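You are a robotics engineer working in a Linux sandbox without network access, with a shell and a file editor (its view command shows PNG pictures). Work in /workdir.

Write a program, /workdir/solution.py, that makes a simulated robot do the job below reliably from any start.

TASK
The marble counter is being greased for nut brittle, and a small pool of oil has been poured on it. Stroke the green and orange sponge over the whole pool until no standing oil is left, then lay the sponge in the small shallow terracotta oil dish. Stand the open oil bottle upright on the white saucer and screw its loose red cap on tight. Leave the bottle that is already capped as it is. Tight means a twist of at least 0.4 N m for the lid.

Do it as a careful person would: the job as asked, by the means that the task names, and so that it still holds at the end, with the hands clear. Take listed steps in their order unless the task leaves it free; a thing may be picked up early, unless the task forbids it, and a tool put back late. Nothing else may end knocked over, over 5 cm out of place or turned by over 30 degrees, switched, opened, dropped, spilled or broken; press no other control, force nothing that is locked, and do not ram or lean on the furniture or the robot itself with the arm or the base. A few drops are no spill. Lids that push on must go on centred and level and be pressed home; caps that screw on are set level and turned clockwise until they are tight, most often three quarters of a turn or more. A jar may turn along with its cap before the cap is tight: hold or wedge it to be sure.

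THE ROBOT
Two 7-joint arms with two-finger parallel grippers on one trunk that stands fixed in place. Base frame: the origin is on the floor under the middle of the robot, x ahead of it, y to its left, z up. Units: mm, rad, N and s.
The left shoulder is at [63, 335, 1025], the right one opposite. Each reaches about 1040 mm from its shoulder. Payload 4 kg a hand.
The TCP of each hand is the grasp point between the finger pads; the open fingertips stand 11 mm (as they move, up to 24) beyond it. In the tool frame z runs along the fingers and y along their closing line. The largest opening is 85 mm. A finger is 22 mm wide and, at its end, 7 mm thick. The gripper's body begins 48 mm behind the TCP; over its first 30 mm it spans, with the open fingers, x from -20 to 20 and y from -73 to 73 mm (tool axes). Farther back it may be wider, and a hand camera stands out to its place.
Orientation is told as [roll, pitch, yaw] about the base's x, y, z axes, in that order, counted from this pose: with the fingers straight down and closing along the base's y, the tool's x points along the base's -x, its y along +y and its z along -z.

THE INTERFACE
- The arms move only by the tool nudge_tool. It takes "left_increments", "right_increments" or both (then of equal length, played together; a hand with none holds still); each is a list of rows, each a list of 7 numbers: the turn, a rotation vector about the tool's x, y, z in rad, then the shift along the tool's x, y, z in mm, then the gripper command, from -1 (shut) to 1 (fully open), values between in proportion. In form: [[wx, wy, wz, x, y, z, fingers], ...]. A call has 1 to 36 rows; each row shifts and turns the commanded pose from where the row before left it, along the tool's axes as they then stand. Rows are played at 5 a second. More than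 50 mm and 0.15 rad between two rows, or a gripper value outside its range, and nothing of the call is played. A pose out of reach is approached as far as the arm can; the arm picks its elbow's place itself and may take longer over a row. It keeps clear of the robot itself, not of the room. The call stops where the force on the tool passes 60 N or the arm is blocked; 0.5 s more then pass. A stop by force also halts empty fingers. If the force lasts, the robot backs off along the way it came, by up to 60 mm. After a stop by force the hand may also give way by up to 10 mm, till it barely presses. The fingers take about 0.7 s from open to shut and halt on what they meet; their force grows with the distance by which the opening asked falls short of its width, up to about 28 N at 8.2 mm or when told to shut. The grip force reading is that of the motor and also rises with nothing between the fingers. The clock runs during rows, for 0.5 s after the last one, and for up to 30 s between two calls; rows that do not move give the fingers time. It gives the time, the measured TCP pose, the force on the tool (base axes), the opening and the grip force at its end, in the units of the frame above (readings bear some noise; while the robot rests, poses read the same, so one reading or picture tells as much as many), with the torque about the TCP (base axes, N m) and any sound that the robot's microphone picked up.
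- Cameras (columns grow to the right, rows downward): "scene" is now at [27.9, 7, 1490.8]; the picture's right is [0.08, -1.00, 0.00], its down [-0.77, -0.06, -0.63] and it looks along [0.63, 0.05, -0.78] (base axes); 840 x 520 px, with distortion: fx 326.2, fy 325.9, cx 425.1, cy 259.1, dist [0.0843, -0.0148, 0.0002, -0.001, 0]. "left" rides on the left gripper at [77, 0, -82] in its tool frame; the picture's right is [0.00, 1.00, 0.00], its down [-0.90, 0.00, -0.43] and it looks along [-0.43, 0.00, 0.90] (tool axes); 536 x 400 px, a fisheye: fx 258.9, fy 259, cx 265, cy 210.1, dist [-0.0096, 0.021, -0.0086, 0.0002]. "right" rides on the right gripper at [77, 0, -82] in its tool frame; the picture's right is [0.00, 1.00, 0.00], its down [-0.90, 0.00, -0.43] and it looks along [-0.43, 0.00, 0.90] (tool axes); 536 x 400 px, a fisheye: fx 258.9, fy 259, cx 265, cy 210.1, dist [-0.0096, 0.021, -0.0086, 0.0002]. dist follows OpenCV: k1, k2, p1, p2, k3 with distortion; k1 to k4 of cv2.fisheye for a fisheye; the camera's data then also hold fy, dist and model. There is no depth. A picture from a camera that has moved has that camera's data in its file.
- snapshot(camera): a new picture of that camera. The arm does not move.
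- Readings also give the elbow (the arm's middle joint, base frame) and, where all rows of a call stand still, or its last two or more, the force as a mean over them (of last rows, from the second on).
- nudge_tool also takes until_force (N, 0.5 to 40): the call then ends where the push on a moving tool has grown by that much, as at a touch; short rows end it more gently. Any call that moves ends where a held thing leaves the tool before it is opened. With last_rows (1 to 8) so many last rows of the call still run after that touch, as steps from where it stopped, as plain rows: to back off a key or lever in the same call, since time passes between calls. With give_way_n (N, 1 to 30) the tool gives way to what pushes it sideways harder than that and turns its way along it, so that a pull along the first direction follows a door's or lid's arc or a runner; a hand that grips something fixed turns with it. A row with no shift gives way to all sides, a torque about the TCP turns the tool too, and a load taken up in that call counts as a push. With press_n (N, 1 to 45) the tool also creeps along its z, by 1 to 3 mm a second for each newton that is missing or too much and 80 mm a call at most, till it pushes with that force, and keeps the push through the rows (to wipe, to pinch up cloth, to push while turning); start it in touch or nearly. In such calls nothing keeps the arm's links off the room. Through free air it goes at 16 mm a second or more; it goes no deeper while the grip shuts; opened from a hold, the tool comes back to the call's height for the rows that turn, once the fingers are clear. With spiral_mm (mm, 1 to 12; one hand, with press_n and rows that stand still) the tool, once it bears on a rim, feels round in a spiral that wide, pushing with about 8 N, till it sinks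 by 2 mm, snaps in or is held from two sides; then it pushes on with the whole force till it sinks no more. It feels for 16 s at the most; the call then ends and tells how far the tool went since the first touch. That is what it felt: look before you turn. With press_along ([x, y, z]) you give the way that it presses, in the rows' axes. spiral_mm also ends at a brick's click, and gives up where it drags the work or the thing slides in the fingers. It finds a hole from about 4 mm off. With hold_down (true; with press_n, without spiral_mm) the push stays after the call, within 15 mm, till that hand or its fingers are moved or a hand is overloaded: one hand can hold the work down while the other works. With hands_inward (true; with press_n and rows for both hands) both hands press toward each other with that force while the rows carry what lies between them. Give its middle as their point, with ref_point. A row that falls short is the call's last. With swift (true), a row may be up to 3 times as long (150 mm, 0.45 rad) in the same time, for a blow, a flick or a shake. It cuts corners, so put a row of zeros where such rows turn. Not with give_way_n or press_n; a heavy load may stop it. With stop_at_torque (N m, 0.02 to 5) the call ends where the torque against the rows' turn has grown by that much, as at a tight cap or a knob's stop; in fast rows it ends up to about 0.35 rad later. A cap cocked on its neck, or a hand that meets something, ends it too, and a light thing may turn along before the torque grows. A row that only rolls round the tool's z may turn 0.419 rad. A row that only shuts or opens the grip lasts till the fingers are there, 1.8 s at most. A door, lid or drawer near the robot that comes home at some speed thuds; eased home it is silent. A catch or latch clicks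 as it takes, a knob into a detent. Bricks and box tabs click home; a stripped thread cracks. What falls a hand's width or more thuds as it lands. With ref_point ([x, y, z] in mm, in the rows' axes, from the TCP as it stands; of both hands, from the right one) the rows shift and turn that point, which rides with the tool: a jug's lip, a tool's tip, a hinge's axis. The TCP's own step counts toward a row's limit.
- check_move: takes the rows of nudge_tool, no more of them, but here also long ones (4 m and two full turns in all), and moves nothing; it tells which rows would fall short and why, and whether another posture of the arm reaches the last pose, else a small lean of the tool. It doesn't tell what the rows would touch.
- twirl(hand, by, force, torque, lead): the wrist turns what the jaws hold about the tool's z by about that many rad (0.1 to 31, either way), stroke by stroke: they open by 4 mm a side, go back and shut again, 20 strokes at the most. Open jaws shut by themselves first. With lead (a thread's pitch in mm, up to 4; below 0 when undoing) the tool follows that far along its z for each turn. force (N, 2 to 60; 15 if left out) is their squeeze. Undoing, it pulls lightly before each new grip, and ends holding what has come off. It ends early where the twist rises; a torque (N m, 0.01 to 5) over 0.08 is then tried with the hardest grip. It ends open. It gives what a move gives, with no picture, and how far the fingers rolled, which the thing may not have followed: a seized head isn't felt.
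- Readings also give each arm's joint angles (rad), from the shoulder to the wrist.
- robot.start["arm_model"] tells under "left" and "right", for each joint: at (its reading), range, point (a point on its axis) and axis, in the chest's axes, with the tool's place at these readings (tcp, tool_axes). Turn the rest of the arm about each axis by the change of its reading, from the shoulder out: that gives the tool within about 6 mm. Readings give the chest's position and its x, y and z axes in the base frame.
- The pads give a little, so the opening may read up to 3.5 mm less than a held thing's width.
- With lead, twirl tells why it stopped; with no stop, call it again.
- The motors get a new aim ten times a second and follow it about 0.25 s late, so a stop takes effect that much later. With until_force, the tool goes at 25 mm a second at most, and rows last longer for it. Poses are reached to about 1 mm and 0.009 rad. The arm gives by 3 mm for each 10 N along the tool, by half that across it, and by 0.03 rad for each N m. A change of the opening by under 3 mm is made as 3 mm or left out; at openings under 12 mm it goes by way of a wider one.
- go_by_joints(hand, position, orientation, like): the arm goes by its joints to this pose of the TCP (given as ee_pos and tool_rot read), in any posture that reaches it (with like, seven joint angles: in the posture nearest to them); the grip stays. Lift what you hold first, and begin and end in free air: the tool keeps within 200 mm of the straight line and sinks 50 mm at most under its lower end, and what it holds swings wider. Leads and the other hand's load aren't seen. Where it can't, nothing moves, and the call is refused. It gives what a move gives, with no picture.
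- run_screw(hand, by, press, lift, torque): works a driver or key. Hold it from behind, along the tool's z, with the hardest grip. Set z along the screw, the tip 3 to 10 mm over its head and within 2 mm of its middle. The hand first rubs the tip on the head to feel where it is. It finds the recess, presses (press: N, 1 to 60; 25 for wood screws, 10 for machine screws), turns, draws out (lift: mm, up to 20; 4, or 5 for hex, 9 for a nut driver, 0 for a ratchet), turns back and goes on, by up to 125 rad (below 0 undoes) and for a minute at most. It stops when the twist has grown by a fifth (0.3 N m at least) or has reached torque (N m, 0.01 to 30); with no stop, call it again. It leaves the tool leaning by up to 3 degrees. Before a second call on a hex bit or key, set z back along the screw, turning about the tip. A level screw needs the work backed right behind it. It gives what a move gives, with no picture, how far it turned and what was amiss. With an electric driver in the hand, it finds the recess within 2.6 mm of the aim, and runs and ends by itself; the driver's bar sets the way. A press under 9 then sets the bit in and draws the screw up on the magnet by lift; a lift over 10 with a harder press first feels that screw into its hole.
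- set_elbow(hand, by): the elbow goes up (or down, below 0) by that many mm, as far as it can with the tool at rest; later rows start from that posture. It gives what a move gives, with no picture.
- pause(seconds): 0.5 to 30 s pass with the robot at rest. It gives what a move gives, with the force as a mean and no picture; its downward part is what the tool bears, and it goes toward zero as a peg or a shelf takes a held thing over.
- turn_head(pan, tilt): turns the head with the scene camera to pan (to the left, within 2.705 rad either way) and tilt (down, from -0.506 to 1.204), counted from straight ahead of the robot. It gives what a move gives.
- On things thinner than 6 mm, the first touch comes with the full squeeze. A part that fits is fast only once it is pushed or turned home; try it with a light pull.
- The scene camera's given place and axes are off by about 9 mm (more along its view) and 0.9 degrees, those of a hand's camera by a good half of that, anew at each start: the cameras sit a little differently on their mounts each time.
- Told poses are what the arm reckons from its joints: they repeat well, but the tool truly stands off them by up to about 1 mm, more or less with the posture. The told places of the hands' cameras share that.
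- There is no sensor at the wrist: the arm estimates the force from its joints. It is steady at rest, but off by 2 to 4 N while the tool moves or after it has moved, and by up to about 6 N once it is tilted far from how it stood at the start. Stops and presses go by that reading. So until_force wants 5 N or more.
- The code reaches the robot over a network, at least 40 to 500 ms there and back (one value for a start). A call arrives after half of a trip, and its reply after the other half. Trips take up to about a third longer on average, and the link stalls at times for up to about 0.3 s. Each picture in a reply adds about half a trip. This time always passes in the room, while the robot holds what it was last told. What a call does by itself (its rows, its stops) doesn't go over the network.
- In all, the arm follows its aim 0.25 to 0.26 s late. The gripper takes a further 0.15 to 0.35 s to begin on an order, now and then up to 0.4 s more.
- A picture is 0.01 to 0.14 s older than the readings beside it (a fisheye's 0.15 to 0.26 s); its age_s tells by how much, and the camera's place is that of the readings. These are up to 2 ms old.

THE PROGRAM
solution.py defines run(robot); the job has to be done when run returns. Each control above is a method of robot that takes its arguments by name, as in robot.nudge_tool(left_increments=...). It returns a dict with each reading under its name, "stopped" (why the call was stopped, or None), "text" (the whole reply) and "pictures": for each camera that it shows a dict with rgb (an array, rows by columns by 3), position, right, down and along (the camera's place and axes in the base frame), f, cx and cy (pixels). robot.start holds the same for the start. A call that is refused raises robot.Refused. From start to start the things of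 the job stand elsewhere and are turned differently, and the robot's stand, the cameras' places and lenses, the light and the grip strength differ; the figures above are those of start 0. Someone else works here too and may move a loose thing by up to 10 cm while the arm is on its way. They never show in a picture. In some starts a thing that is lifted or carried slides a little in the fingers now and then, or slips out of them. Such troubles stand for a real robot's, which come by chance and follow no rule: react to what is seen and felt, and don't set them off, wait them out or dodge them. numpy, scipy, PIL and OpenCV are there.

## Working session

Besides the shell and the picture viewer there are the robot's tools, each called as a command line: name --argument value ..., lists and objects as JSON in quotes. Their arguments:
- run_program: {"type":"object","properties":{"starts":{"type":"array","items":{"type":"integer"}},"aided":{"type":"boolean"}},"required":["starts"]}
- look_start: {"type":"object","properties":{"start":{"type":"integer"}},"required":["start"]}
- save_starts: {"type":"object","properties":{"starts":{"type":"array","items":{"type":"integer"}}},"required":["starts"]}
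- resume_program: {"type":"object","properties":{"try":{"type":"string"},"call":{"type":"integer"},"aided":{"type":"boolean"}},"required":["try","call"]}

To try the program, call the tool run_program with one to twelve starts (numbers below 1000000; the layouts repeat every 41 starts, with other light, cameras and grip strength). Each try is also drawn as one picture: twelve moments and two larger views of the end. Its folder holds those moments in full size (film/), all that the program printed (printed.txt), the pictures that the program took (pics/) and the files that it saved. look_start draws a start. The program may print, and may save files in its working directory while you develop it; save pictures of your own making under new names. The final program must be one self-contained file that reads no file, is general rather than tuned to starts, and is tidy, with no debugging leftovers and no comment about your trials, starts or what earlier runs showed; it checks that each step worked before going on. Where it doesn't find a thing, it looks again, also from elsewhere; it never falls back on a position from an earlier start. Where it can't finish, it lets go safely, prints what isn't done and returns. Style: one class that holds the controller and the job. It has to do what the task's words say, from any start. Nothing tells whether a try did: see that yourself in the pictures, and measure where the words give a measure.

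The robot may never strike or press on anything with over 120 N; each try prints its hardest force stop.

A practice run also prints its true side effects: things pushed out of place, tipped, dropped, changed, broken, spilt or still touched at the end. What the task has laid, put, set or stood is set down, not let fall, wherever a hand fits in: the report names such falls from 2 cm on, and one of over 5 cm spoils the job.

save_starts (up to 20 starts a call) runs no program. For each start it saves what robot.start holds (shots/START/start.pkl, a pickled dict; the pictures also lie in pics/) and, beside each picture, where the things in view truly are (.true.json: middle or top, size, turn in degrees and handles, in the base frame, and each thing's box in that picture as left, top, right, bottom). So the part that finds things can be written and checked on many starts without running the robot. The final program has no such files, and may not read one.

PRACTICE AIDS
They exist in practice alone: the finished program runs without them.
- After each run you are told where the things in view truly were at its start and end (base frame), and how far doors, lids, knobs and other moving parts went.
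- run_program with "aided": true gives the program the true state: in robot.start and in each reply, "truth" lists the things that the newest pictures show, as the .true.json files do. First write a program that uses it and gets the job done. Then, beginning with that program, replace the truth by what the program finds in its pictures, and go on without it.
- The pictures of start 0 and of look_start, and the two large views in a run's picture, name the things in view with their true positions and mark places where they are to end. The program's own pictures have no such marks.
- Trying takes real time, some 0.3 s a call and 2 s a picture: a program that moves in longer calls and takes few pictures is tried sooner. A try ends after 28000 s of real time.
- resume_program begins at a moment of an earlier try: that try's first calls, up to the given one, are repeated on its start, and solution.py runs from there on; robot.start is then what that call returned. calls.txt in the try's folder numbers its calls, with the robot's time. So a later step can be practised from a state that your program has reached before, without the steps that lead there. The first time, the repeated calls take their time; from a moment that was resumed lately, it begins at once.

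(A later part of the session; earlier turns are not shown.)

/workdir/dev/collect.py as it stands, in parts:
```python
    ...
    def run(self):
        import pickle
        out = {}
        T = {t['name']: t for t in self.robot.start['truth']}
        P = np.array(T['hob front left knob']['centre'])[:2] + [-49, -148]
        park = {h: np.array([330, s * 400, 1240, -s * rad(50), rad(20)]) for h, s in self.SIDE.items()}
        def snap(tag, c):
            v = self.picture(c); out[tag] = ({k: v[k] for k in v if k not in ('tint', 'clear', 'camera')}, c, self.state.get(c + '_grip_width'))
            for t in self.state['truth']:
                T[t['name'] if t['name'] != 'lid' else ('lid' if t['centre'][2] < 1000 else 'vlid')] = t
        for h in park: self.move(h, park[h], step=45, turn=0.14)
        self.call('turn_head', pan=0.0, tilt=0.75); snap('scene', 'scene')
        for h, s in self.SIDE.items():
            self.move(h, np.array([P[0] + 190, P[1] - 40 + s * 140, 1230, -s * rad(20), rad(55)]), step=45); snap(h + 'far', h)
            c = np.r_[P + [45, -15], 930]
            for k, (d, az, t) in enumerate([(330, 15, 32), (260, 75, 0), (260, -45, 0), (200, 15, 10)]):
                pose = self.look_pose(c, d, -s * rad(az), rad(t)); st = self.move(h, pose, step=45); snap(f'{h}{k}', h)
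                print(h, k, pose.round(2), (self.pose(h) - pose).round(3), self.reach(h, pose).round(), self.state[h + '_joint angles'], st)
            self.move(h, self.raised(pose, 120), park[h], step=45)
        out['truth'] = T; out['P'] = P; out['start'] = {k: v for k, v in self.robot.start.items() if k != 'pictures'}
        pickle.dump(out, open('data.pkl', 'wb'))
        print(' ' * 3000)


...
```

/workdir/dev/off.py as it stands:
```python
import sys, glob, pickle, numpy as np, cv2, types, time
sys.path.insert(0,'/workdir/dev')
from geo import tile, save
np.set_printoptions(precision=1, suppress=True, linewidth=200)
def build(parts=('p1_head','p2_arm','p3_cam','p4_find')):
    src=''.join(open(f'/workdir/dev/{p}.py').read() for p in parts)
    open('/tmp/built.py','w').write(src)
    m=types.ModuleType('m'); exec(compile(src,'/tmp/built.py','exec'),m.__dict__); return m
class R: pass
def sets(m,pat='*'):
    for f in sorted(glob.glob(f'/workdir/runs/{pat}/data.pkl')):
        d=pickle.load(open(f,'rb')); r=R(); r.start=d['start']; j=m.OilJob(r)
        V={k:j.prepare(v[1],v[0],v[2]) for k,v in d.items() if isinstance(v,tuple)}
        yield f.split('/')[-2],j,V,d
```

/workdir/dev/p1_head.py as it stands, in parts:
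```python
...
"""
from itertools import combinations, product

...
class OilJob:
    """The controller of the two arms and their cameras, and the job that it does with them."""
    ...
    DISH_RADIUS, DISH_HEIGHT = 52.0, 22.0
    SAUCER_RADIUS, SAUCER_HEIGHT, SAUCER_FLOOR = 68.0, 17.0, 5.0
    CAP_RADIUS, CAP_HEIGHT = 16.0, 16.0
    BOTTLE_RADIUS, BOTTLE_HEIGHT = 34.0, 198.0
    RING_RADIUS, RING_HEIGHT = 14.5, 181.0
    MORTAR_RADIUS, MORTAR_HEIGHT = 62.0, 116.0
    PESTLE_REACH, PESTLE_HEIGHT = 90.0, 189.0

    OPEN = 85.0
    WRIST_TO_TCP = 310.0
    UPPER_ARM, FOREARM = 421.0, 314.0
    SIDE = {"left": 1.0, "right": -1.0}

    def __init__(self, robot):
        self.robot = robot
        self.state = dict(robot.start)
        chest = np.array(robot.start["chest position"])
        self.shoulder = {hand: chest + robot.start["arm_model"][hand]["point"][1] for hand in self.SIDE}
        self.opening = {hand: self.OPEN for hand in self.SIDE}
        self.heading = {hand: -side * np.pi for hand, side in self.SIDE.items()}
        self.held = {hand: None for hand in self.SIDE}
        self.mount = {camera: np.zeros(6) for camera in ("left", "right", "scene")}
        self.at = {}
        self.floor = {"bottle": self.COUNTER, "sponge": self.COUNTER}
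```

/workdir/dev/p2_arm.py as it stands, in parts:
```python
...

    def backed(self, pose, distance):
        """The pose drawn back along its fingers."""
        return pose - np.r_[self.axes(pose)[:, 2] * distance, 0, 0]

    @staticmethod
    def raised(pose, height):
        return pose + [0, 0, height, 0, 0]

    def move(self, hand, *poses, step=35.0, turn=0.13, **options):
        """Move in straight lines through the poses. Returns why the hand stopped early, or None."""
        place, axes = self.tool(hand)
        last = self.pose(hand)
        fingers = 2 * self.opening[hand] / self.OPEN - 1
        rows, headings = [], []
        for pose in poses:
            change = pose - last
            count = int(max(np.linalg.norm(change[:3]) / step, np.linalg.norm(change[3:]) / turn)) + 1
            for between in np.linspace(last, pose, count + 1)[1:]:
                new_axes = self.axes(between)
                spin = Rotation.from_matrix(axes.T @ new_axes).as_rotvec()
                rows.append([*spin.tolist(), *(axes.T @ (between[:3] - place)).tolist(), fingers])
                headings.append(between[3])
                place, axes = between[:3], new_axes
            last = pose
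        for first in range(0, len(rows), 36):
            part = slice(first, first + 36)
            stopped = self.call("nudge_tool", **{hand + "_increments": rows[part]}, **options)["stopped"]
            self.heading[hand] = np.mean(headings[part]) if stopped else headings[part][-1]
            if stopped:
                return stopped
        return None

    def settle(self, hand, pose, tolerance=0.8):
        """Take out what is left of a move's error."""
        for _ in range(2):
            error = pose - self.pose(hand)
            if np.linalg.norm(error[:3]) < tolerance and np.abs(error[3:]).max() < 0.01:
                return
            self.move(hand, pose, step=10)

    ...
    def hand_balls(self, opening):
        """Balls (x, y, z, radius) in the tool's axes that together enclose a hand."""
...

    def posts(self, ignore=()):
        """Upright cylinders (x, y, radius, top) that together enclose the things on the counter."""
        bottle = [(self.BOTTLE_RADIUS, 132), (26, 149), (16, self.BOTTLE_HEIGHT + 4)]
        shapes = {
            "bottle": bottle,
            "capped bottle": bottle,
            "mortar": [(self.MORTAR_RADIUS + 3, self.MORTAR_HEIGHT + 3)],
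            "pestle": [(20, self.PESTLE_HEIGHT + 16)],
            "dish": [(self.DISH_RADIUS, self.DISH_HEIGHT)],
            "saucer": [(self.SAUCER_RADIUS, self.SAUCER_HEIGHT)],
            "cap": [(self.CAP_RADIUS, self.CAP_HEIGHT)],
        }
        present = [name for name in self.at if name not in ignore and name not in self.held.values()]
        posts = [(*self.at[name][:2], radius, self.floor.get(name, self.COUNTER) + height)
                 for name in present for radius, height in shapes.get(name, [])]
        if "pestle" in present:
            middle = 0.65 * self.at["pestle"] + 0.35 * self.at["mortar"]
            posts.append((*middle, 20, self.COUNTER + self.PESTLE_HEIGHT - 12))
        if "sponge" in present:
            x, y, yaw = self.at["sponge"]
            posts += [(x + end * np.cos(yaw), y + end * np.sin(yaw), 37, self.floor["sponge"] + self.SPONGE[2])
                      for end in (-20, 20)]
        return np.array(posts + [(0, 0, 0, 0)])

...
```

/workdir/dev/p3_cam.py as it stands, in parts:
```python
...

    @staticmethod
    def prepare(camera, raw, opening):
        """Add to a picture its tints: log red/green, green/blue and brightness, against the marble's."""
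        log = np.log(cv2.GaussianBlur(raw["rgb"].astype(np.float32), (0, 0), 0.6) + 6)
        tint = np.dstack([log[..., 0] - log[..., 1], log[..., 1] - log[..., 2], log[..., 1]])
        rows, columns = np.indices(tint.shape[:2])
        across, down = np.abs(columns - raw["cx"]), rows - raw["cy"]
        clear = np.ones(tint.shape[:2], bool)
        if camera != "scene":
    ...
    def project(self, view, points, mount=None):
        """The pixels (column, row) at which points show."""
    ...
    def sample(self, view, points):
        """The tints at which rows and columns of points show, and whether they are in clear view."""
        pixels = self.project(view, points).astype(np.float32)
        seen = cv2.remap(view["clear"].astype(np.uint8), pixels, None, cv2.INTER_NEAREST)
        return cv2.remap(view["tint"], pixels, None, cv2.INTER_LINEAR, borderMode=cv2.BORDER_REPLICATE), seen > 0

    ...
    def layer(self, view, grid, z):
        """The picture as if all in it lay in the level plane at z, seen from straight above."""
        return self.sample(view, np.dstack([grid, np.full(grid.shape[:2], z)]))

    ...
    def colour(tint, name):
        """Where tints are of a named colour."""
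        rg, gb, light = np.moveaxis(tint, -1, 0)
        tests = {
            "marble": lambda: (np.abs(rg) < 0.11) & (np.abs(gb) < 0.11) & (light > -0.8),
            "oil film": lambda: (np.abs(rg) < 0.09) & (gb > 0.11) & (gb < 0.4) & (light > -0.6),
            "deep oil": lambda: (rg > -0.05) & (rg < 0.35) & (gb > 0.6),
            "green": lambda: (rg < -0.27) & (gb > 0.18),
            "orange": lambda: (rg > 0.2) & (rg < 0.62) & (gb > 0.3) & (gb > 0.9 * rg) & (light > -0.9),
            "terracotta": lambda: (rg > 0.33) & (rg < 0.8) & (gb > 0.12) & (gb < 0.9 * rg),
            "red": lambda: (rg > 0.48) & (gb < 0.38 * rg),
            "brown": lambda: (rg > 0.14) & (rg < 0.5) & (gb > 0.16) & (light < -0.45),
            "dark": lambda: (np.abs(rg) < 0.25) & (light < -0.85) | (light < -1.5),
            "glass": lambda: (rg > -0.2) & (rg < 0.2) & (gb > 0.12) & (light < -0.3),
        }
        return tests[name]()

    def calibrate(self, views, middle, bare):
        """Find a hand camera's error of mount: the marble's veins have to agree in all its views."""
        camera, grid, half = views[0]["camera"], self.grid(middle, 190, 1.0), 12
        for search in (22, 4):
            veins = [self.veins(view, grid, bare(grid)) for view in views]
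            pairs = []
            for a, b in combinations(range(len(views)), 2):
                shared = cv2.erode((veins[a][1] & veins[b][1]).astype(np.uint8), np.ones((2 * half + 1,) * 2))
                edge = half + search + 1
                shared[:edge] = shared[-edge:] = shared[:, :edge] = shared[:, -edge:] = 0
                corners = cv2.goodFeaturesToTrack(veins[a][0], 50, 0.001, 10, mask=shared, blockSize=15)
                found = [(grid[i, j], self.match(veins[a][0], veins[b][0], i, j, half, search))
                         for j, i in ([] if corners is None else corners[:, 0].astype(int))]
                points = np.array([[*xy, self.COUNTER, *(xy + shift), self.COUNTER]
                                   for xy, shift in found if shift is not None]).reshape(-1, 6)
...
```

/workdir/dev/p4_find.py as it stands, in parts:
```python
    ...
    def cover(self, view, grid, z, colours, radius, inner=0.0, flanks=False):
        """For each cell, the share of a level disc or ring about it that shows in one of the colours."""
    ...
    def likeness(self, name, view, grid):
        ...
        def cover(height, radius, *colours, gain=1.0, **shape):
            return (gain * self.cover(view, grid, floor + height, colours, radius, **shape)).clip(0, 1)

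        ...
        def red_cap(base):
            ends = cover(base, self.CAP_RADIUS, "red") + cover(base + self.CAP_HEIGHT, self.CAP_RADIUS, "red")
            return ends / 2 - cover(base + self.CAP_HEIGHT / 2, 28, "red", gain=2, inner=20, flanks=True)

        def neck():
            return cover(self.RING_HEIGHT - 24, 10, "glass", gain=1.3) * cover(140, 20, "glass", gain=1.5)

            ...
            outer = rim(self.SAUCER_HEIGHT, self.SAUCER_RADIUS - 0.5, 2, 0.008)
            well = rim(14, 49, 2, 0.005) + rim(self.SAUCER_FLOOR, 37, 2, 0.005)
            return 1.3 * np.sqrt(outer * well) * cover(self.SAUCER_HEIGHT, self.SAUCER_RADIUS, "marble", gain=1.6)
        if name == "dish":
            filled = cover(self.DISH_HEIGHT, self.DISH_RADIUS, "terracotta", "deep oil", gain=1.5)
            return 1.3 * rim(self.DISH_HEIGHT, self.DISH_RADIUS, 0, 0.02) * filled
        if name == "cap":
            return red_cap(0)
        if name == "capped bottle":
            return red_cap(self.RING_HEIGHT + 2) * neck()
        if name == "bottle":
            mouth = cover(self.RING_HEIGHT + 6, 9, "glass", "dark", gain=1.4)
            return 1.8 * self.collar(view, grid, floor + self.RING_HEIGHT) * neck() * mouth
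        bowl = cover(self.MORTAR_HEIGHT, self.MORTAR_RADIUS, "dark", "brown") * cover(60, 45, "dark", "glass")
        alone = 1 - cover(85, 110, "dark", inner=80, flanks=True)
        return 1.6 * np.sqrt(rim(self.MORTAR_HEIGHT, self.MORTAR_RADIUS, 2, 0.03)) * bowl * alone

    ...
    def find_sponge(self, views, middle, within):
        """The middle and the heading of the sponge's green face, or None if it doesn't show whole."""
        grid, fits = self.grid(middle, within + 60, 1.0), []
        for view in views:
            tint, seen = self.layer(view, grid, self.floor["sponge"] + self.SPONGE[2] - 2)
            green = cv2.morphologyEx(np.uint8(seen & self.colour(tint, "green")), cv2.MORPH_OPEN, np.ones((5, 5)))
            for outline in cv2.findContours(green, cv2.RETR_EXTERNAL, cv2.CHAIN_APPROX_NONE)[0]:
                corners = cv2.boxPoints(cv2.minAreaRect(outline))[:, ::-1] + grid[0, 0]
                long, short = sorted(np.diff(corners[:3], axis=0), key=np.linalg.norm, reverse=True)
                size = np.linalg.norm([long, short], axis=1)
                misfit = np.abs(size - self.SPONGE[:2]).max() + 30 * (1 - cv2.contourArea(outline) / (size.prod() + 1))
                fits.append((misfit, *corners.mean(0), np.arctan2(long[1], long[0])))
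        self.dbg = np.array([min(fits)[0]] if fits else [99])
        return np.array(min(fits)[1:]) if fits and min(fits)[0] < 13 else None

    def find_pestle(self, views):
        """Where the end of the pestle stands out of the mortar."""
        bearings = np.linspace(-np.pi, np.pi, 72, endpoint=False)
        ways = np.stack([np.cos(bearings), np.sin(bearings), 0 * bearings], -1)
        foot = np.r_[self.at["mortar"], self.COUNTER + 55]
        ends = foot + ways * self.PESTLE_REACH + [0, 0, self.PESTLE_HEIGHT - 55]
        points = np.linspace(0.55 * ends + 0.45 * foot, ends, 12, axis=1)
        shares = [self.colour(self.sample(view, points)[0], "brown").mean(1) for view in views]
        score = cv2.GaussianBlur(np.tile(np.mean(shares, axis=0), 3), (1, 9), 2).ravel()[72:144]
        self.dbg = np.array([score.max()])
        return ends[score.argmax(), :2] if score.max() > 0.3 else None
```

```bash
cd /workdir/dev; python3 - <<'E'
s=open('p4_find.py').read()
s=s.replace("return 1.8 * self.collar","return 1.6 * self.collar")
s=s.replace('''            return ends / 2 - cover(base + self.CAP_HEIGHT / 2, 28, "red", gain=2, inner=20, flanks=True)
''','''            beside = cover(base + self.CAP_HEIGHT / 2, 28, "red", inner=20, flanks=True)
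            return ends / 2 - 2 * (beside + cover(base + self.CAP_HEIGHT / 2, 44, "red", inner=36))
''')
open('p4_find.py','w').write(s)
s=open('p1_head.py').read()
s=s.replace('''    OPEN = 85.0
''','''    PITCH = 3.3
    TIGHT = 0.65

    # For each thing that is carried: how high over its foot it is held, how far beyond the TCP,
    # and the opening of the fingers on the way to it and in the grip.
    GRIP_HEIGHT = {"sponge": 22.0, "bottle": 178.0, "cap": 9.0}
    GRIP_DEPTH = {"sponge": 11.0, "bottle": 0.0, "cap": 17.0}
    READY = {"sponge": 85.0, "bottle": 60.0, "cap": 58.0}
    SHUT = {"sponge": 44.0, "bottle": 0.0, "cap": 0.0}

    OPEN = 85.0
''').replace("189.0\n\n    PITCH","189.0\n    PITCH")
s=s.replace('''        self.floor = {"bottle": self.COUNTER, "sponge": self.COUNTER}
''','''        self.floor = {}
''').replace("combinations, product","combinations")
open('p1_head.py','w').write(s)
s=open('p2_arm.py').read()
a=s.index("    def posts(self")
s=s[:a]+'''    def balls_at(self, poses, opening):
        """The middles, in the base frame, and the radii of a hand's balls."""
        balls = self.hand_balls(opening)
        return poses[..., None, :3] + balls[:, :3] @ np.swapaxes(self.axes(poses), -1, -2), balls[:, 3]

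    def shape(self, name):
        """Upright cylinders (ahead, radius, top, bottom) that together enclose a thing, from its foot."""
        bottle = [(0, self.BOTTLE_RADIUS, 132, 0), (0, 26, 149, 132), (0, 16, self.BOTTLE_HEIGHT + 4, 149)]
        return {
            "bottle": bottle,
            "capped bottle": bottle,
            "mortar": [(0, self.MORTAR_RADIUS + 3, self.MORTAR_HEIGHT + 3, 0)],
            "pestle": [(0, 22, self.PESTLE_HEIGHT + 19, 0), (-35, 20, self.PESTLE_HEIGHT - 22, 0)],
            "dish": [(0, self.DISH_RADIUS, self.DISH_HEIGHT, 0)],
            "saucer": [(0, self.SAUCER_RADIUS, self.SAUCER_HEIGHT, 0)],
            "cap": [(0, self.CAP_RADIUS, self.CAP_HEIGHT, 0)],
            "sponge": [(ahead, 38, self.SPONGE[2], 0) for ahead in (-21, 21)],
            "pool": [],
        }[name]

    def posts(self, hand, ignore):
        """Upright cylinders (x, y, radius, top, bottom) round the things and the other hand."""
        posts = []
        for name, place in self.at.items():
            if name not in ignore and name != self.held[hand]:
                floor, way = self.floor.get(name, self.COUNTER), np.array([np.cos(place[-1]), np.sin(place[-1])])
                posts += [(*(place[:2] + ahead * way), radius, floor + top, floor + bottom)
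                          for ahead, radius, top, bottom in self.shape(name)]
        other = self.other(hand)
        centres, radii = self.balls_at(self.pose(other), self.width(other))
        posts += [(x, y, r, z + r, z - r) for (x, y, z), r in zip(centres, radii) if r > 21]
        return np.array(posts)

    def room(self, hand, poses, ignore=(), opening=None, load=None):
        """The gap between a hand at these poses, with its load, and all that stands around.

        Beyond the farthest things there is taken to be a wall, and to their left the hob.
        """
        load = load or self.held[hand]
        x, y, radius, top, bottom = np.float32(self.posts(hand, (*ignore, load))).T
        wall = max(place[0] + (75 if name == "mortar" else 46) for name, place in self.at.items())
        hob, hob_top = max(place[1] for place in self.at.values()) + 70, self.COUNTER + 50

        def gap(centres, ball):
            cx, cy, cz = np.moveaxis(np.float32(centres), -1, 0)[..., None]
            aside, above = np.sqrt((cx - x) ** 2 + (cy - y) ** 2) - radius, np.maximum(cz - top, bottom - cz)
            to_posts = np.where((aside > 0) & (above > 0), np.sqrt(aside**2 + above**2), np.maximum(aside, above))
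            to_room = np.minimum(wall - cx, np.maximum(hob - cy, cz - hob_top))
            return (np.minimum(to_posts, to_room).min(-1) - ball).min(-1)

        least = gap(*self.balls_at(poses, self.opening[hand] if opening is None else opening))
        if load:
            foot = self.backed(poses, -self.GRIP_DEPTH[load])[..., :3] - [0, 0, self.GRIP_HEIGHT[load]]
            for ahead, wide, _, low in self.shape(load):
                cx = foot[..., :1] + ahead * np.cos(poses[..., 3:4])
                cy = foot[..., 1:2] + ahead * np.sin(poses[..., 3:4])
                to_posts = np.maximum(np.hypot(cx - x, cy - y) - radius - wide, foot[..., 2:] + low - top)
                to_room = np.minimum(wall - cx - wide, np.maximum(hob - cy - wide, foot[..., 2:] + low - hob_top))
                least = np.minimum(least, np.minimum(to_posts, to_room).min(-1))
        return least

    def fan(self, point, depth, headings, leans):
        """Poses, by lean and heading, that have a point at some depth beyond the TCP."""
        heading, lean = np.meshgrid(headings, leans)
        poses = np.stack(np.broadcast_arrays(*point, heading, lean), -1)
        return self.backed(poses, depth)

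    def merit(self, hand, stages, **scene):
        """How well a hand can go through the stages, each an array of poses: below 0 where it can't."""
        stages = np.array(stages)
        room, reach = self.room(hand, stages, **scene).min(0) - 4, self.reach(hand, stages).min(0)
        return np.where(np.minimum(room, reach) < 0, np.minimum(room, reach) - 100,
                        100 + room.clip(None, 30) + 0.3 * reach.clip(None, 50))

    @staticmethod
    def best(poses, merits):
        index = np.unravel_index(merits.argmax(), merits.shape)
        return poses[index], merits[index]

    def route(self, hand, start, goal, load=None):
        """Two poses by way of which a hand gets clear of all things to a goal, and that way's cost.

        A load keeps its lean, and is carried as low as there is room for.
        """
        load, random = load or self.held[hand], np.random.default_rng(0)
        spread = np.array([110, 110, 60, 0.4, 0 if load else 0.25])
        ends = np.array([start, goal])
        least_room = min(4, self.room(hand, ends, load=load).min() - 1.5)
        least_reach = min(0, self.reach(hand, ends).min() - 3)
        vias = np.linspace(start, goal, 4)[1:3]
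        for scale in (0, 1, 1, 0.5, 0.5, 0.25, 0.12):
            tries = vias + scale * spread * random.standard_normal((110 if scale else 1, 2, 5))
            if scale == 1:
                tries[1:6] = [self.raised(ends, height) for height in (30, 60, 100, 150, 200)]
            tries[0], tries[..., 2] = vias, tries[..., 2].clip(ends[:, 2].min(), None)
            corners = np.insert(tries, [0, 2], ends, axis=1)
            poses = np.linspace(corners[:, :-1], corners[:, 1:], 15, axis=2)
            room, reach = self.room(hand, poses, load=load), self.reach(hand, poses)
            legs = np.linalg.norm(np.diff(corners, axis=1) * [1, 1, 1, 100, 100], axis=-1)
            toll = 1 + 0.03 * (30 - room).clip(0) ** 2 + (0.02 * (poses[..., 2] - ends[:, 2].min()) if load else 0)
            short = np.maximum(least_room - room, least_reach - reach).clip(0).max((1, 2))
            costs = (legs * toll.mean(-1)).sum(-1) + 1e5 * (short > 0) + 1e3 * short
            vias, cost = self.best(tries, -costs)
            if not scale and not short[0] and room.min() > min(25, least_room + 20):
                break
        return vias, -cost

    def travel(self, hand, goal):
        vias, cost = self.route(hand, self.pose(hand), goal)
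        self.check(cost < 1e5, f"the {hand} hand has no free way")
        self.move(hand, *vias, goal, step=20 if self.held[hand] else 35)

    def home(self, hand):
        side = self.SIDE[hand]
        return np.array([330, side * 400, 1240, -side * rad(50), rad(20)])

    def park(self, hand):
        """Take an empty hand out of the way and out of the head's view."""
        if np.linalg.norm((self.pose(hand) - self.home(hand))[:3]) > 20:
            self.travel(hand, self.home(hand))
'''
s=s.replace('''    def backed(self, pose, distance):
        """The pose drawn back along its fingers."""
        return pose - np.r_[self.axes(pose)[:, 2] * distance, 0, 0]
''','''    @staticmethod
    def other(hand):
        return "left" if hand == "right" else "right"

    def backed(self, poses, distance):
        """Poses drawn back along their fingers."""
        return np.concatenate([poses[..., :3] - distance * self.axes(poses)[..., 2], poses[..., 3:]], -1)
''').replace('''    def raised(pose, height):
        return pose +''','''    def raised(poses, height):
        return poses +''')
s=s.replace('''        """Move in straight lines through the poses. Returns why the hand stopped early, or None."""''','''        """Move in straight lines through the poses. Returns whether a stop in the options ended it."""''')
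s=s.replace('''            if stopped:
                return stopped
        return None
''','''            if stopped:
                self.check(options, f"the {hand} hand was stopped: {stopped}")
                return True
        return False
''')
s=s.replace('''    @staticmethod
    def axes(poses):''','''    @staticmethod
    def check(condition, trouble):
        if not condition:
            raise RuntimeError(trouble)

    @staticmethod
    def axes(poses):''')
open('p2_arm.py','w').write(s)
s=open('p4_find.py').read()
s=s.replace('"""Where the end of the pestle stands out of the mortar."""','"""Where the end of the pestle stands out of the mortar, and toward which bearing."""')
s=s.replace("return ends[score.argmax(), :2] if","return np.r_[ends[score.argmax(), :2], bearings[score.argmax()]] if")
s=s.replace('self.floor["sponge"]','self.floor.get("sponge", self.COUNTER)')
open('p4_find.py','w').write(s)
E
cat > p5_job.py <<'E'

    # ------------------------------------------------------------------ looking

    def viewpoint(self, hand, target, distance, heading, lean):
        """The free pose, nearest to a heading and a lean, from which a hand's camera looks at a point."""
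        headings, leans = np.meshgrid(heading + rad(np.arange(-180, 181, 10)), rad(np.arange(0, 71, 5)))
        poses = self.fan(target, 0, headings[0], leans[:, 0])
        poses[..., :3] -= self.axes(poses) @ ([77, 0, -82] + distance * np.array([-0.35, 0, 0.937]))
        pose, merit = self.best(poses, self.merit(hand, [poses]) - 20 * np.hypot(headings - heading, leans - lean))
        self.check(merit > 0, f"the {hand} hand has nowhere to look from")
        return pose

    def lookout(self, hand, ahead=70, aside=140, heading=20, lean=55):
        """A pose high over all things from which a hand's camera looks across the counter."""
        side = self.SIDE[hand]
        return np.array([*(self.middle + [ahead, 50 + side * aside]), 1230, -side * rad(heading), rad(lean)])

    def see(self, name, camera, within=130):
        """Look for a thing about its last place. Returns how far it was from there, or None."""
        place = self.find(name, [self.picture(camera)], self.at[name], within)
        if place is None:
            return None
        shift, self.at[name] = place[:2] - self.at[name][:2], place
        return shift

    def search(self, name):
        """Look for a thing all over the counter: with the free hands from several sides, and with the head."""
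        free = [hand for hand in self.SIDE if not self.held[hand] and self.opening[hand] > 0]
        for hand in free:
            self.park(hand)
        lookouts = [(-130, 60, 20, 40), (70, 140, 20, 55), (-20, 250, 60, 50), (120, 20, -10, 60)]
        for lookout, hand in [(None, "scene")] + [(lookout, hand) for lookout in lookouts for hand in free]:
            if lookout:
                self.travel(hand, self.lookout(hand, *lookout))
            place = self.find(name, [self.picture(hand)], self.middle + [120, 0], 370)
            if lookout:
                self.park(hand)
            if place is not None:
                self.at[name] = place
                return
        self.check(False, f"the {name} is nowhere to be seen")

    def survey(self):
        """Find all things, and the errors of the cameras' mounts."""
        for hand in self.SIDE:
            self.move(hand, self.home(hand), step=45)
        self.call("turn_head", pan=0.0, tilt=0.75)
        scene = self.picture("scene")
        low, tall = ("pool", "sponge", "dish", "saucer", "cap"), ("bottle", "capped bottle", "mortar")
        self.note(low, [scene], self.middle, 350)
        rough = dict(self.at)
        if rough:
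            self.middle = np.mean([place[:2] for place in rough.values()], axis=0)
        far = []
        for hand in self.SIDE:
            self.move(hand, self.lookout(hand), step=45)
            far.append(self.picture(hand))
            self.move(hand, self.home(hand), step=45)
        self.note(tall, far, self.middle + [280, 30], 260)
        for name in low + tall:
            if name not in self.at:
                self.search(name)
        near = []
        for hand in self.SIDE:
            near += self.study_counter(hand)
            self.park(hand)
        self.note(low, near, None, 70)
        self.note(tall, far, None, 40)
        self.align_head(scene, rough)

    def note(self, names, views, middle, within):
        """Keep the places of those things that show, each near a point or near its last place."""
        for name in names:
            place = self.find(name, views, self.at[name] if middle is None else middle, within)
            if place is not None:
                self.at[name] = place
        if "mortar" in names and "mortar" in self.at:
            pestle = self.find_pestle(views)
            if pestle is not None:
                self.at["pestle"] = pestle

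    def study_counter(self, hand):
        """Calibrate a hand's camera on the bare marble about the pool. Returns the pictures taken."""
        pool, saucer, side = self.at["pool"], self.at["saucer"], self.SIDE[hand]
        middle = 0.6 * pool + 0.4 * self.middle

        def bare(grid):
            near = [np.linalg.norm(grid - spot, axis=-1) < 85 for spot in np.linspace(pool, self.middle + [60, 0], 5)]
            return np.any(near, axis=0) & (np.linalg.norm(grid - saucer, axis=-1) > self.SAUCER_RADIUS + 25)

        views = []
        for distance, heading, lean in ((330, 15, 32), (260, 75, 0), (260, -45, 0), (200, 15, 10),
                                        (220, 50, 20), (220, -25, 20), (180, 20, 0)):
            self.travel(hand, self.viewpoint(hand, (*middle, self.COUNTER), distance, -side * rad(heading), rad(lean)))
            views.append(self.picture(hand))
            if len(views) > 3 and self.calibrate(views, middle, bare):
                break
        return views

    def align_head(self, scene, rough):
        """Find the head camera's error of mount from where it and the hands' cameras saw the things."""
        heights = {"pool": 0, "sponge": self.SPONGE[2] - 2, "dish": self.DISH_HEIGHT,
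                   "saucer": self.SAUCER_HEIGHT - 3, "cap": self.CAP_HEIGHT / 2}
        seen, true = (np.array([[*places[name][:2], self.COUNTER + heights[name]] for name in rough]).reshape(-1, 3)
                      for places in (rough, self.at))
        pixels = self.project(scene, seen)
        self.mount["scene"] = least_squares(
            lambda mount: np.r_[(self.project(scene, true, mount) - pixels).ravel(), mount / [15, 15, 25, 6, 6, 6]],
            np.zeros(6), loss="soft_l1").x

    # ------------------------------------------------------------------ taking and putting down

    def grips(self, name, place, floor, leans, headings=rad(np.arange(-170, 171, 10))):
        """Poses, by lean and heading, of a hand that holds a thing which stands at a place."""
        return self.fan((*place[:2], floor + self.GRIP_HEIGHT[name]), self.GRIP_DEPTH[name], headings, leans)

    def way_in(self, poses):
        return [self.backed(poses, distance) for distance in (0, 25, 50, 75, 100)]

    def plan_sponge(self):
        """The hand and the pose for the sponge, with a lean that also serves for the pool and the dish."""
        leans, plans = rad(np.arange(0, 41, 5)), []
        yaw = (self.at["sponge"][2] + np.pi / 2) % np.pi - np.pi / 2
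        grasps = self.grips("sponge", self.at["sponge"], self.floor.get("sponge", self.COUNTER), leans,
                            yaw + np.pi * np.arange(-1, 2))
        for hand in self.SIDE:
            merits = self.merit(hand, self.way_in(grasps) + [self.raised(grasps, 50)], ignore=["sponge"], opening=self.OPEN)
            for name in ("pool", "dish"):
                poses = self.grips("sponge", self.at[name], self.COUNTER + self.DISH_HEIGHT, leans)
                later = self.merit(hand, self.way_in(poses) + [self.raised(poses, 50)], ignore=["sponge", "dish"])
                merits = merits + np.sort(later)[:, -4:-3] - 100
            plans.append((hand, *self.best(grasps, merits - 30 * grasps[..., 4] - 3 * np.abs(grasps[..., 3]))))
        return max(plans, key=lambda plan: plan[2])

    def plan_bottle(self):
        """The hand and the pose for the bottle's neck from which there is the best way to the saucer."""
        leans, plans = rad(np.arange(55, 86, 5)), []
        grasps = self.grips("bottle", self.at["bottle"], self.floor.get("bottle", self.COUNTER), leans)
        for hand in self.SIDE:
            ends = [self.over_saucer(hand, lean) for lean in leans]
            merits = self.merit(hand, self.way_in(grasps) + [self.raised(grasps, 60)], ignore=["bottle"],
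                                opening=self.READY["bottle"])
            merits = merits + [[merit - 100] for _, merit in ends] - 20 * np.abs(grasps[..., 4] - rad(70))
            for _ in range(2):
                grasp, merit = self.best(grasps, merits)
                end = ends[np.abs(leans - grasp[4]).argmin()][0]
                cost = self.route(hand, self.raised(grasp, 12), self.raised(end, 25), "bottle")[1] if merit > 0 else 1e5
                plans.append((hand, grasp, merit - cost / 80))
                merits[np.abs(grasps[..., 3] - grasp[3]) < rad(25)] = -100
        return max(plans, key=lambda plan: plan[2])

    def over_saucer(self, hand, lean):
        """The pose in which a hand stands the bottle on the saucer, and its merit."""
        poses = self.grips("bottle", self.at["saucer"], self.COUNTER + self.SAUCER_FLOOR, [lean])
        merits = self.merit(hand, self.way_in(poses) + [self.raised(poses, 40)], ignore=["bottle"], opening=self.READY["bottle"])
        return self.best(poses, merits - 3 * np.abs(poses[..., 3]))

    def plan_cap(self, hand):
        """The pose for the cap, with as little lean as serves for it and for the bottle's neck."""
        leans = rad(np.arange(0, 36, 4))
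        grasps = self.grips("cap", self.at["cap"], self.floor.get("cap", self.COUNTER), leans)
        grasps[..., 2] += 11 * np.sin(grasps[..., 4])
        merits = self.merit(hand, self.way_in(grasps) + [self.raised(grasps, 50)], ignore=["cap"], opening=self.READY["cap"])
        merits = merits + [[self.over_neck(hand, lean)[1] - 100] for lean in leans]
        return (hand, *self.best(grasps, merits - 60 * grasps[..., 4] - 3 * np.abs(grasps[..., 3])))

    def over_neck(self, hand, lean):
        """The pose in which a hand sets the cap on the bottle and begins its strokes, and its merit."""
        poses = self.grips("cap", self.at["bottle"], self.floor["bottle"] + self.BOTTLE_HEIGHT - 10, [lean])
        poses[..., 2] += 11 * np.sin(lean)
        stages = [self.turned(poses, share * self.STROKE) for share in (0, 0.33, 0.67, 1)] + [self.raised(poses, 45)]
        merits = self.merit(hand, stages, ignore=["bottle", "cap"], opening=self.READY["cap"])
        bearing = np.arctan2(*(self.at["bottle"] - self.shoulder[hand][:2])[::-1])
        return self.best(poses, merits - 6 * np.abs(poses[..., 3] - self.STROKE / 2 - bearing))

    def turned(self, poses, angle):
        """Poses turned clockwise about the axis of the cap in the hand, and lowered with its thread."""
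        on_axis = self.backed(poses, -self.GRIP_DEPTH["cap"]) - [0, 0, self.PITCH * angle / (2 * np.pi), angle, 0]
        return self.backed(on_axis, self.GRIP_DEPTH["cap"])

    def plan_hold(self, hand):
        """The pose in which a hand holds the bottle's body from its own side."""
        headings = -self.SIDE[hand] * rad(np.arange(30, 141, 10))
        poses = self.fan((*self.at["bottle"], self.floor["bottle"] + 70), 0, headings, rad([70, 75, 80]))
        merits = self.merit(hand, self.way_in(poses), ignore=["bottle", "saucer"], opening=self.OPEN)
        merits = merits - 40 * np.abs(poses[..., 4] - rad(80)) - 10 * np.abs(np.abs(poses[..., 3]) - rad(85))
        return (hand, *self.best(poses, merits))

    def approach(self, name, plan, opening):
        """Bring a hand's open fingers round a thing, watching it on the way. Returns the hand."""
        for _ in range(5):
            hand, grasp, merit = plan()
            self.check(merit > 0, f"the {name} can't be reached")
            if self.opening[self.other(hand)] > 0:
                self.park(self.other(hand))
            self.grip(hand, opening)
            hover = self.backed(grasp, 100)
            self.travel(hand, hover)
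            for distance in (45, 0):
                before = self.at[name]
                shift = self.see(name, hand)
                twist = (self.at[name][2:] - before[2:] + np.pi / 2) % np.pi - np.pi / 2
                if shift is None or np.linalg.norm(shift) > 10 or np.abs(twist).sum() > 0.2:
                    break
                grasp = grasp + [*shift, 0, twist.sum(), 0]
                self.move(hand, self.backed(grasp, distance + 6 * (distance == 0)), step=14)
            else:
                self.move(hand, grasp, step=6)
                return hand
            self.move(hand, hover, step=20)
            if shift is None:
                self.search(name)
        self.check(False, f"the {name} doesn't stay in its place")

    def take(self, name, plan):
        """Grip a thing and lift it a little. Returns the hand."""
        hand = self.approach(name, plan, self.READY[name])
        self.grip(hand, self.SHUT[name])
        self.held[hand], self.taken_from = name, self.pose(hand)
        self.move(hand, self.raised(self.pose(hand), 12), step=6)
        self.check_hold(hand)
        return hand

    def check_hold(self, hand):
        name = self.held[hand]
        self.check(self.holds(hand), f"the {name} isn't in the {hand} hand")

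    def holds(self, hand):
        if self.held[hand] == "sponge":
            return self.sponge_ahead(hand) is not None
        return 20 < self.width(hand) < 36

    def sponge_ahead(self, hand):
        """How far the sponge's middle is ahead of the grip, or None if it isn't in the hand."""
        view = self.picture(hand)
        grip = self.backed(self.pose(hand), -self.GRIP_DEPTH["sponge"])
        way, across = np.array([np.cos(grip[3]), np.sin(grip[3]), 0]), self.axes(grip)[:, 1]
        ahead = np.arange(-10.0, 85.0)
        points = grip[:3] + [0, 0, 8] + ahead[:, None, None] * way + np.arange(-12, 13, 3)[:, None] * across
        tint = self.sample(view, points)[0]
        on = (self.colour(tint, "green") | self.colour(tint, "soaked")).mean(1) > 0.5
        length = np.argmin(np.r_[on, False])
        return ahead[length - 1] - self.SPONGE[0] / 2 if length > 20 else None

    def put_down(self, hand, pose, slack=12):
        """Lower what a hand holds to about a pose, till it touches. Returns whether it did."""
        return self.move(hand, self.raised(pose, -slack), step=2.5, until_force=5)

    def let_go(self, hand):
        """Open the fingers and draw them back."""
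        name, self.held[hand] = self.held[hand], None
        self.grip(hand, self.READY.get(name, self.OPEN))
        self.move(hand, self.backed(self.pose(hand), 50), step=10)
        self.move(hand, self.backed(self.pose(hand), 50), step=20)

    def holder_of(self, name):
        return next((hand for hand, held in self.held.items() if held == name), None)

    # ------------------------------------------------------------------ the steps of the job

    def watch(self, hand, name):
        """Hold the sponge aside, where the hand's camera sees a thing's place past it."""
        now = self.pose(hand)
        poses = self.fan((*self.at[name], self.COUNTER), 0, rad(np.arange(-170, 171, 10)), [now[4]])
        poses[..., :3] -= self.axes(poses) @ [77, 0, 0]
        poses = self.backed(poses, (self.COUNTER + 95 - poses[0, 0, 2]) / np.cos(now[4]))
        merits = self.merit(hand, [poses]) - 0.15 * np.linalg.norm(poses[..., :2] - self.middle, axis=-1)
        pose, merit = self.best(poses, merits - 3 * np.abs(poses[..., 3] - now[3]))
        self.check(merit > 0, f"there is no room to look at the {name}")
        self.travel(hand, pose)
        self.check_hold(hand)

    def standing_oil(self, hand):
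        """The spots about the pool's place that show oil."""
        self.watch(hand, "pool")
        grid = self.grid(self.at["pool"], 60, 1.0)
        tint, seen = self.layer(self.picture(hand), grid, self.COUNTER)
        oil = seen & self.colour(tint, "oil film") & (np.linalg.norm(grid - self.at["pool"], axis=-1) < 55)
        return grid[cv2.morphologyEx(np.uint8(oil), cv2.MORPH_OPEN, np.ones((2, 2))) > 0]

    def wipe_pool(self):
        hand = self.holder_of("sponge") or self.take("sponge", self.plan_sponge)
        middle = self.at["pool"]
        for press in (2.5, 3.5, 4.5, 4.5):
            path = self.strokes(hand, middle)
            self.travel(hand, self.raised(path[0], 35))
            self.settle(hand, self.raised(path[0], 10))
            self.move(hand, *self.raised(path, -press), self.raised(path[-1], 35), step=12)
            oil = self.standing_oil(hand)
            if len(oil) < 12:
                return
            middle = oil.mean(0)
        self.check(False, "oil is still standing")

    def strokes(self, hand, middle):
        """Poses for strokes to and fro over a spot, shortened where other things are near."""
        lanes = np.array([(-45, -20), (45, -20), (45, 20), (-45, 20), (-45, 0), (45, 0)])
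        poses = self.grips("sponge", middle, self.COUNTER, [self.pose(hand)[4]])[0]
        way = np.exp(1j * poses[:, 3]) * (lanes @ [1, 1j])[:, None] * np.linspace(0.2, 1, 9)[:, None, None]
        paths = poses + np.stack([way.real, way.imag] + [0 * way.real] * 3, -1)
        free = np.cumprod((self.room(hand, paths) > 7) & (self.reach(hand, paths) > 0), axis=0).sum(0)
        choice = (free.sum(0) + 3 * free.min(0) - np.abs(poses[:, 3] - self.pose(hand)[3])).argmax()
        self.check(free[:, choice].min() > 0, "there is no room to wipe")
        return paths[free[:, choice] - 1, np.arange(len(lanes)), choice]

    def lay_sponge(self):
        hand = self.holder_of("sponge") or self.take("sponge", self.plan_sponge)
        for _ in range(4):
            self.watch(hand, "dish")
            shift = self.see("dish", hand)
            if shift is None:
                self.search("dish")
            elif np.linalg.norm(shift) < 15:
                break
        poses = self.grips("sponge", self.at["dish"], self.COUNTER + self.DISH_HEIGHT, [self.pose(hand)[4]])
        merits = self.merit(hand, self.way_in(poses) + [self.raised(poses, 25)], ignore=["dish"], opening=self.OPEN)
        pose, merit = self.best(poses, merits - 5 * np.abs(poses[..., 3] - self.pose(hand)[3]))
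        self.check(merit > 0, "the dish can't be reached")
        self.travel(hand, self.raised(pose, 22))
        self.check_hold(hand)
        way = np.array([np.cos(pose[3]), np.sin(pose[3])])
        pose[:2] -= way * (self.sponge_ahead(hand) - 8)
        self.settle(hand, self.raised(pose, 16))
        self.check(self.put_down(hand, pose), "the dish isn't under the sponge")
        self.let_go(hand)
        self.at["sponge"], self.floor["sponge"] = np.r_[self.at["dish"] + 8 * way, pose[3]], self.COUNTER + 20
        self.picture(hand)

    def stand_bottle(self):
        hand = self.take("bottle", self.plan_bottle)
        for _ in range(4):
            pose, merit = self.over_saucer(hand, self.taken_from[4])
            self.check(merit > 0, "the saucer can't be reached")
            self.travel(hand, self.raised(pose, 25))
            self.check_hold(hand)
            place = self.find("saucer", [self.picture("scene")], self.at["saucer"], 130)
            if place is None:
                self.search("saucer")
            elif np.linalg.norm(place - self.at["saucer"]) > 6:
                self.at["saucer"] = place
            else:
                break
        self.settle(hand, self.raised(pose, 15))
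        self.check(self.put_down(hand, pose), "the saucer isn't under the bottle")
        self.let_go(hand)
        self.at["bottle"], self.floor["bottle"] = self.at["saucer"], self.COUNTER + self.SAUCER_FLOOR
        shift = self.see("bottle", hand)
        self.check(shift is not None and np.linalg.norm(shift) < 9, "the bottle isn't upright in the saucer's middle")
        self.park(hand)

    def twist(self, hand):
        """The twist between the hand on the cap and the hand on the bottle, as both feel it."""
        self.call("pause", seconds=0.6)
        return np.array([self.state[hand + "_torque"][2], -self.state[self.other(hand) + "_torque"][2]])

    def cap_bottle(self):
        hand = max(self.SIDE, key=lambda hand: self.plan_cap(hand)[2] + self.plan_hold(self.other(hand))[2])
        holder = self.approach("bottle", lambda: self.plan_hold(self.other(hand)), self.OPEN)
        self.check(60 < self.grip(holder, 0) < 72, "the bottle isn't in the hand that is to hold it")
        self.take("cap", lambda: self.plan_cap(hand))
        lean = self.taken_from[4]
        pose = self.over_neck(hand, lean)[0]
        self.travel(hand, pose + [-35 * np.cos(pose[3]), -35 * np.sin(pose[3]), 32, 0, 0])
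        self.check_hold(hand)
        shift = self.see("bottle", hand, 20)
        self.check(shift is not None, "the bottle's neck doesn't show")
        pose[:2] += shift
        self.move(hand, self.raised(pose, 25), self.raised(pose, 16), step=10)
        self.settle(hand, self.raised(pose, 16), 0.4)
        self.picture(hand)
        self.check(self.put_down(hand, pose, 8), "the neck isn't under the cap")
        still = [[0, 0, 0, 0, 0, 0, -1]] * 8
        down = (-self.axes(pose)[2]).tolist()
        self.call("nudge_tool", **{hand + "_increments": still}, press_n=8, press_along=down)
        self.screw(hand)
        self.let_go(hand)
        self.let_go(holder)
        self.picture(holder)
        self.park(hand)
        self.park(holder)

    def screw(self, hand):
        """Turn the cap stroke by stroke till both hands feel that it is tight."""
        start = self.pose(hand)
        for _ in range(8):
            rest, first = self.twist(hand), self.pose(hand)
            arc = [self.turned(first, angle) for angle in np.linspace(0, self.STROKE, 9)[1:]]
            if self.move(hand, *arc, turn=0.07, stop_at_torque=0.35):
                for _ in range(8):
                    if (self.twist(hand) - rest).mean() > self.TIGHT:
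                        return
                    self.move(hand, self.turned(self.pose(hand), 0.06), turn=0.03)
            self.grip(hand, 44)
            turn = start[3] - self.pose(hand)[3]
            arc = [self.raised(self.turned(self.pose(hand), -angle), -self.PITCH * angle / (2 * np.pi))
                   for angle in np.linspace(0, turn, 5)[1:]]
            self.move(hand, *arc, turn=0.14)
            self.check(26 < self.grip(hand, 0) < 36, "the cap isn't between the fingers")
        self.check(False, "the cap doesn't get tight")

    def recover(self):
        """Set down what is held where it was taken, and take both hands away."""
        for hand in self.SIDE:
            if self.held[hand] and self.holds(hand):
                self.move(hand, self.raised(self.pose(hand), 10), step=6)
                self.travel(hand, self.raised(self.taken_from, 14))
                self.put_down(hand, self.taken_from)
            if np.linalg.norm((self.pose(hand) - self.home(hand))[:3]) > 20:
                self.let_go(hand)
        for hand in self.SIDE:
            self.park(hand)

    def run(self):
        steps = {
            "finding the things": self.survey,
            "wiping up the pool": self.wipe_pool,
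            "laying the sponge in the dish": self.lay_sponge,
            "standing the bottle on the saucer": self.stand_bottle,
            "screwing the cap on": self.cap_bottle,
        }
        for index, (title, step) in enumerate(steps.items()):
            for _ in range(4):
                try:
                    step()
                    break
                except (RuntimeError, self.robot.Refused) as trouble:
                    print(f"While {title}: {trouble}.")
                    self.recover()
            else:
                print("Not done:", ", ".join(list(steps)[index:]))
                return
        print("The job is done.")


def run(robot):
    OilJob(robot).run()
E
python3 - <<'E'
s=open('/workdir/dev/p1_head.py').read()
s=s.replace("    TIGHT = 0.65\n","    STROKE, TIGHT = 1.7, 0.65\n").replace("        self.floor = {}\n","        self.floor = {}\n        self.middle = np.array([520.0, -20.0])\n        self.taken_from = None\n")
open('/workdir/dev/p1_head.py','w').write(s)
s=open('/workdir/dev/p3_cam.py').read()
s=s.replace('''            "green": lambda''','''            "soaked": lambda: (rg > 0.1) & (rg < 0.5) & (gb > 0.6),
            "green": lambda''')
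open('/workdir/dev/p3_cam.py','w').write(s)
E
cat > mock.py <<'E'
import sys; sys.path.insert(0,'/workdir/dev')
from off import *
import geo, json
from scipy.spatial.transform import Rotation
m=build(('p1_head','p2_arm','p3_cam','p4_find','p5_job'))
def things(i):
    T={}
    for c in ['scene','left','right']:
        for t in json.load(open(f'/workdir/shots/{i}/pics/000_{c}.true.json'))['things']:
            T.setdefault(t['name'] if t['name']!='lid' else ('lid' if t['centre'][2]<1000 else 'vlid'),t)
    return T
def layout(i):
    T=things(i); c=lambda n:np.array(T[n]['centre'][:2],float)
    ref=[(n,o) for n,o in(('stone mortar',(925,-15)),('vinegar bottle',(837,136)),('lid',(720,-50)),('hob front left knob',(490,260))) if n in T][0]
    off=np.round((c(ref[0])-ref[1])/50)*50
    at={'pool':off+[448,111],'cap':off+[720,-50],'capped bottle':off+[837,136],'mortar':off+[925,-15],'pestle':np.r_[off+[947,-101],-1.32]}
    for k,n in(('dish','board oil dish'),('saucer','saucer'),('bottle','oil bottle')):
        if n not in T: return None
        at[k]=c(n)
    if 'polishing pad' not in T: return None
    q=np.array(T['polishing pad']['corners'])[:,:2]; e=sorted([q[1]-q[0],q[2]-q[1]],key=np.linalg.norm)[1]
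    at['sponge']=np.r_[c('polishing pad'),np.arctan2(e[1],e[0])]
    return at
class Mock(m.OilJob):
    def __init__(s,i,at):
        r=R(); r.start=geo.load(i); r.Refused=KeyError; super().__init__(r); s.at=dict(at); s.P={h:s.home(h) for h in s.SIDE}
        s.middle=np.mean([at[k][:2] for k in('pool','sponge','dish','saucer','cap')],0); s.log=[]; s.n=0
    def pose(s,h): return s.P[h].copy()
    def width(s,h): return s.opening[h] or (30 if s.held[h] else 67)
    def grip(s,h,o): s.opening[h]=o; return s.width(h)
    def move(s,h,*ps,step=0,turn=0,**o):
        for p in ps:
            r=s.reach(h,np.linspace(s.P[h],p,10)).min()
            if r<-6: s.log.append(f'!reach {h} {r:.0f} {p}')
            s.P[h]=np.array(p,float)
        if 'until_force' in o: s.P[h][2]+=12 if s.held[h]!='cap' else 8
        return bool(o)
    def call(s,*a,**k): pass
    def picture(s,c): pass
    def find(s,name,*a): return s.at[name]
    def holds(s,h): return True
    def sponge_ahead(s,h): return 0
    def calibrate(s,*a): return True
    def standing_oil(s,h): s.watch(h,'pool'); return []
    def screw(s,h): pass
    def travel(s,h,g):
        a=s.pose(h); v,c=s.route(h,a,g); pts=np.concatenate([np.linspace(p,q,40) for p,q in zip([a,*v],[*v,g])]); room=s.room(h,pts)
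        if s.held[h]=='bottle' or room.min()<10 or c>1e5: s.log.append(f'[{s.held[h]} room{room.min():.0f} up{pts[:,2].max()-a[2]:.0f} c{c:.0f}]')
        s.check(c<1e5,f'no way {h} {a} {g}'); s.move(h,*v,g)
    def approach(s,name,plan,o):
        p=plan(); s.log.append(f'{name}:{p[0][0]} {np.degrees(p[1][3]):.0f}/{np.degrees(p[1][4]):.0f} m{p[2]:.0f}'); return super().approach(name,lambda:p,o)
def one(a):
    i,seed=a; at=layout(i)
    if at is None: return f'{i} incomplete'
    tag=''
    if seed:
        rg=np.random.default_rng(seed*100+i); k=['sponge','dish','saucer','cap','bottle'][(i+seed)%5]
        rad={'pool':35,'sponge':54,'dish':52,'saucer':68,'cap':16,'bottle':34,'capped bottle':34,'mortar':63}; off=at['cap']-[720,-50]
        for _ in range(500):
            a=rg.uniform(0,6.28); p=at[k][:2]+rg.uniform(50,100)*np.array([np.cos(a),np.sin(a)]); q=p-off
            if all(np.linalg.norm(p-at[n][:2])>rad[n]+rad[k]+8 for n in rad if n!=k) and 335+rad[k]*.7<q[0]<1045-rad[k] and -110+rad[k]*.7<q[1]<215-rad[k]: at[k]=np.r_[p,at[k][2:]+0.4]; tag=f' moved {k} to {p}'; break
    j=Mock(i,at); t=time.time()
    try:
        if not seed:
            for h in j.SIDE: j.study_counter(h); j.park(h)
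        for st in(j.wipe_pool,j.lay_sponge,j.stand_bottle,j.cap_bottle): st()
    except RuntimeError as e: j.log.append('FAIL '+str(e))
    return f'{i}{tag} b{at["bottle"]} {time.time()-t:.0f}s '+' '.join(j.log)
if __name__=='__main__':
    from multiprocessing import Pool
    seed=int(sys.argv[1]); ids=[int(x) for x in sys.argv[2:]] or range(30)
    for o in Pool(2).imap(one,[(i,seed) for i in ids]): print(o,flush=True)
E
export OMP_NUM_THREADS=1 OPENBLAS_NUM_THREADS=1; time python3 mock.py 0 0 1 6 13
```

```text
0 b[753.  29.] 2s sponge:l -101/15 m209 bottle:l -30/70 m182 FAIL the saucer can't be reached
1 b[830.  12.] 2s sponge:l -100/10 m217 bottle:r 60/70 m93 FAIL the saucer can't be reached
6 b[743. 110.] 3s sponge:r 19/20 m220 [sponge room10 up28 c318] bottle:r 0/70 m181 FAIL the saucer can't be reached
13 b[960.  60.] 3s sponge:r 50/25 m219 bottle:r 30/85 m119 FAIL the saucer can't be reached
real	0m5.520s
user	0m8.161s
sys	0m1.454s
```

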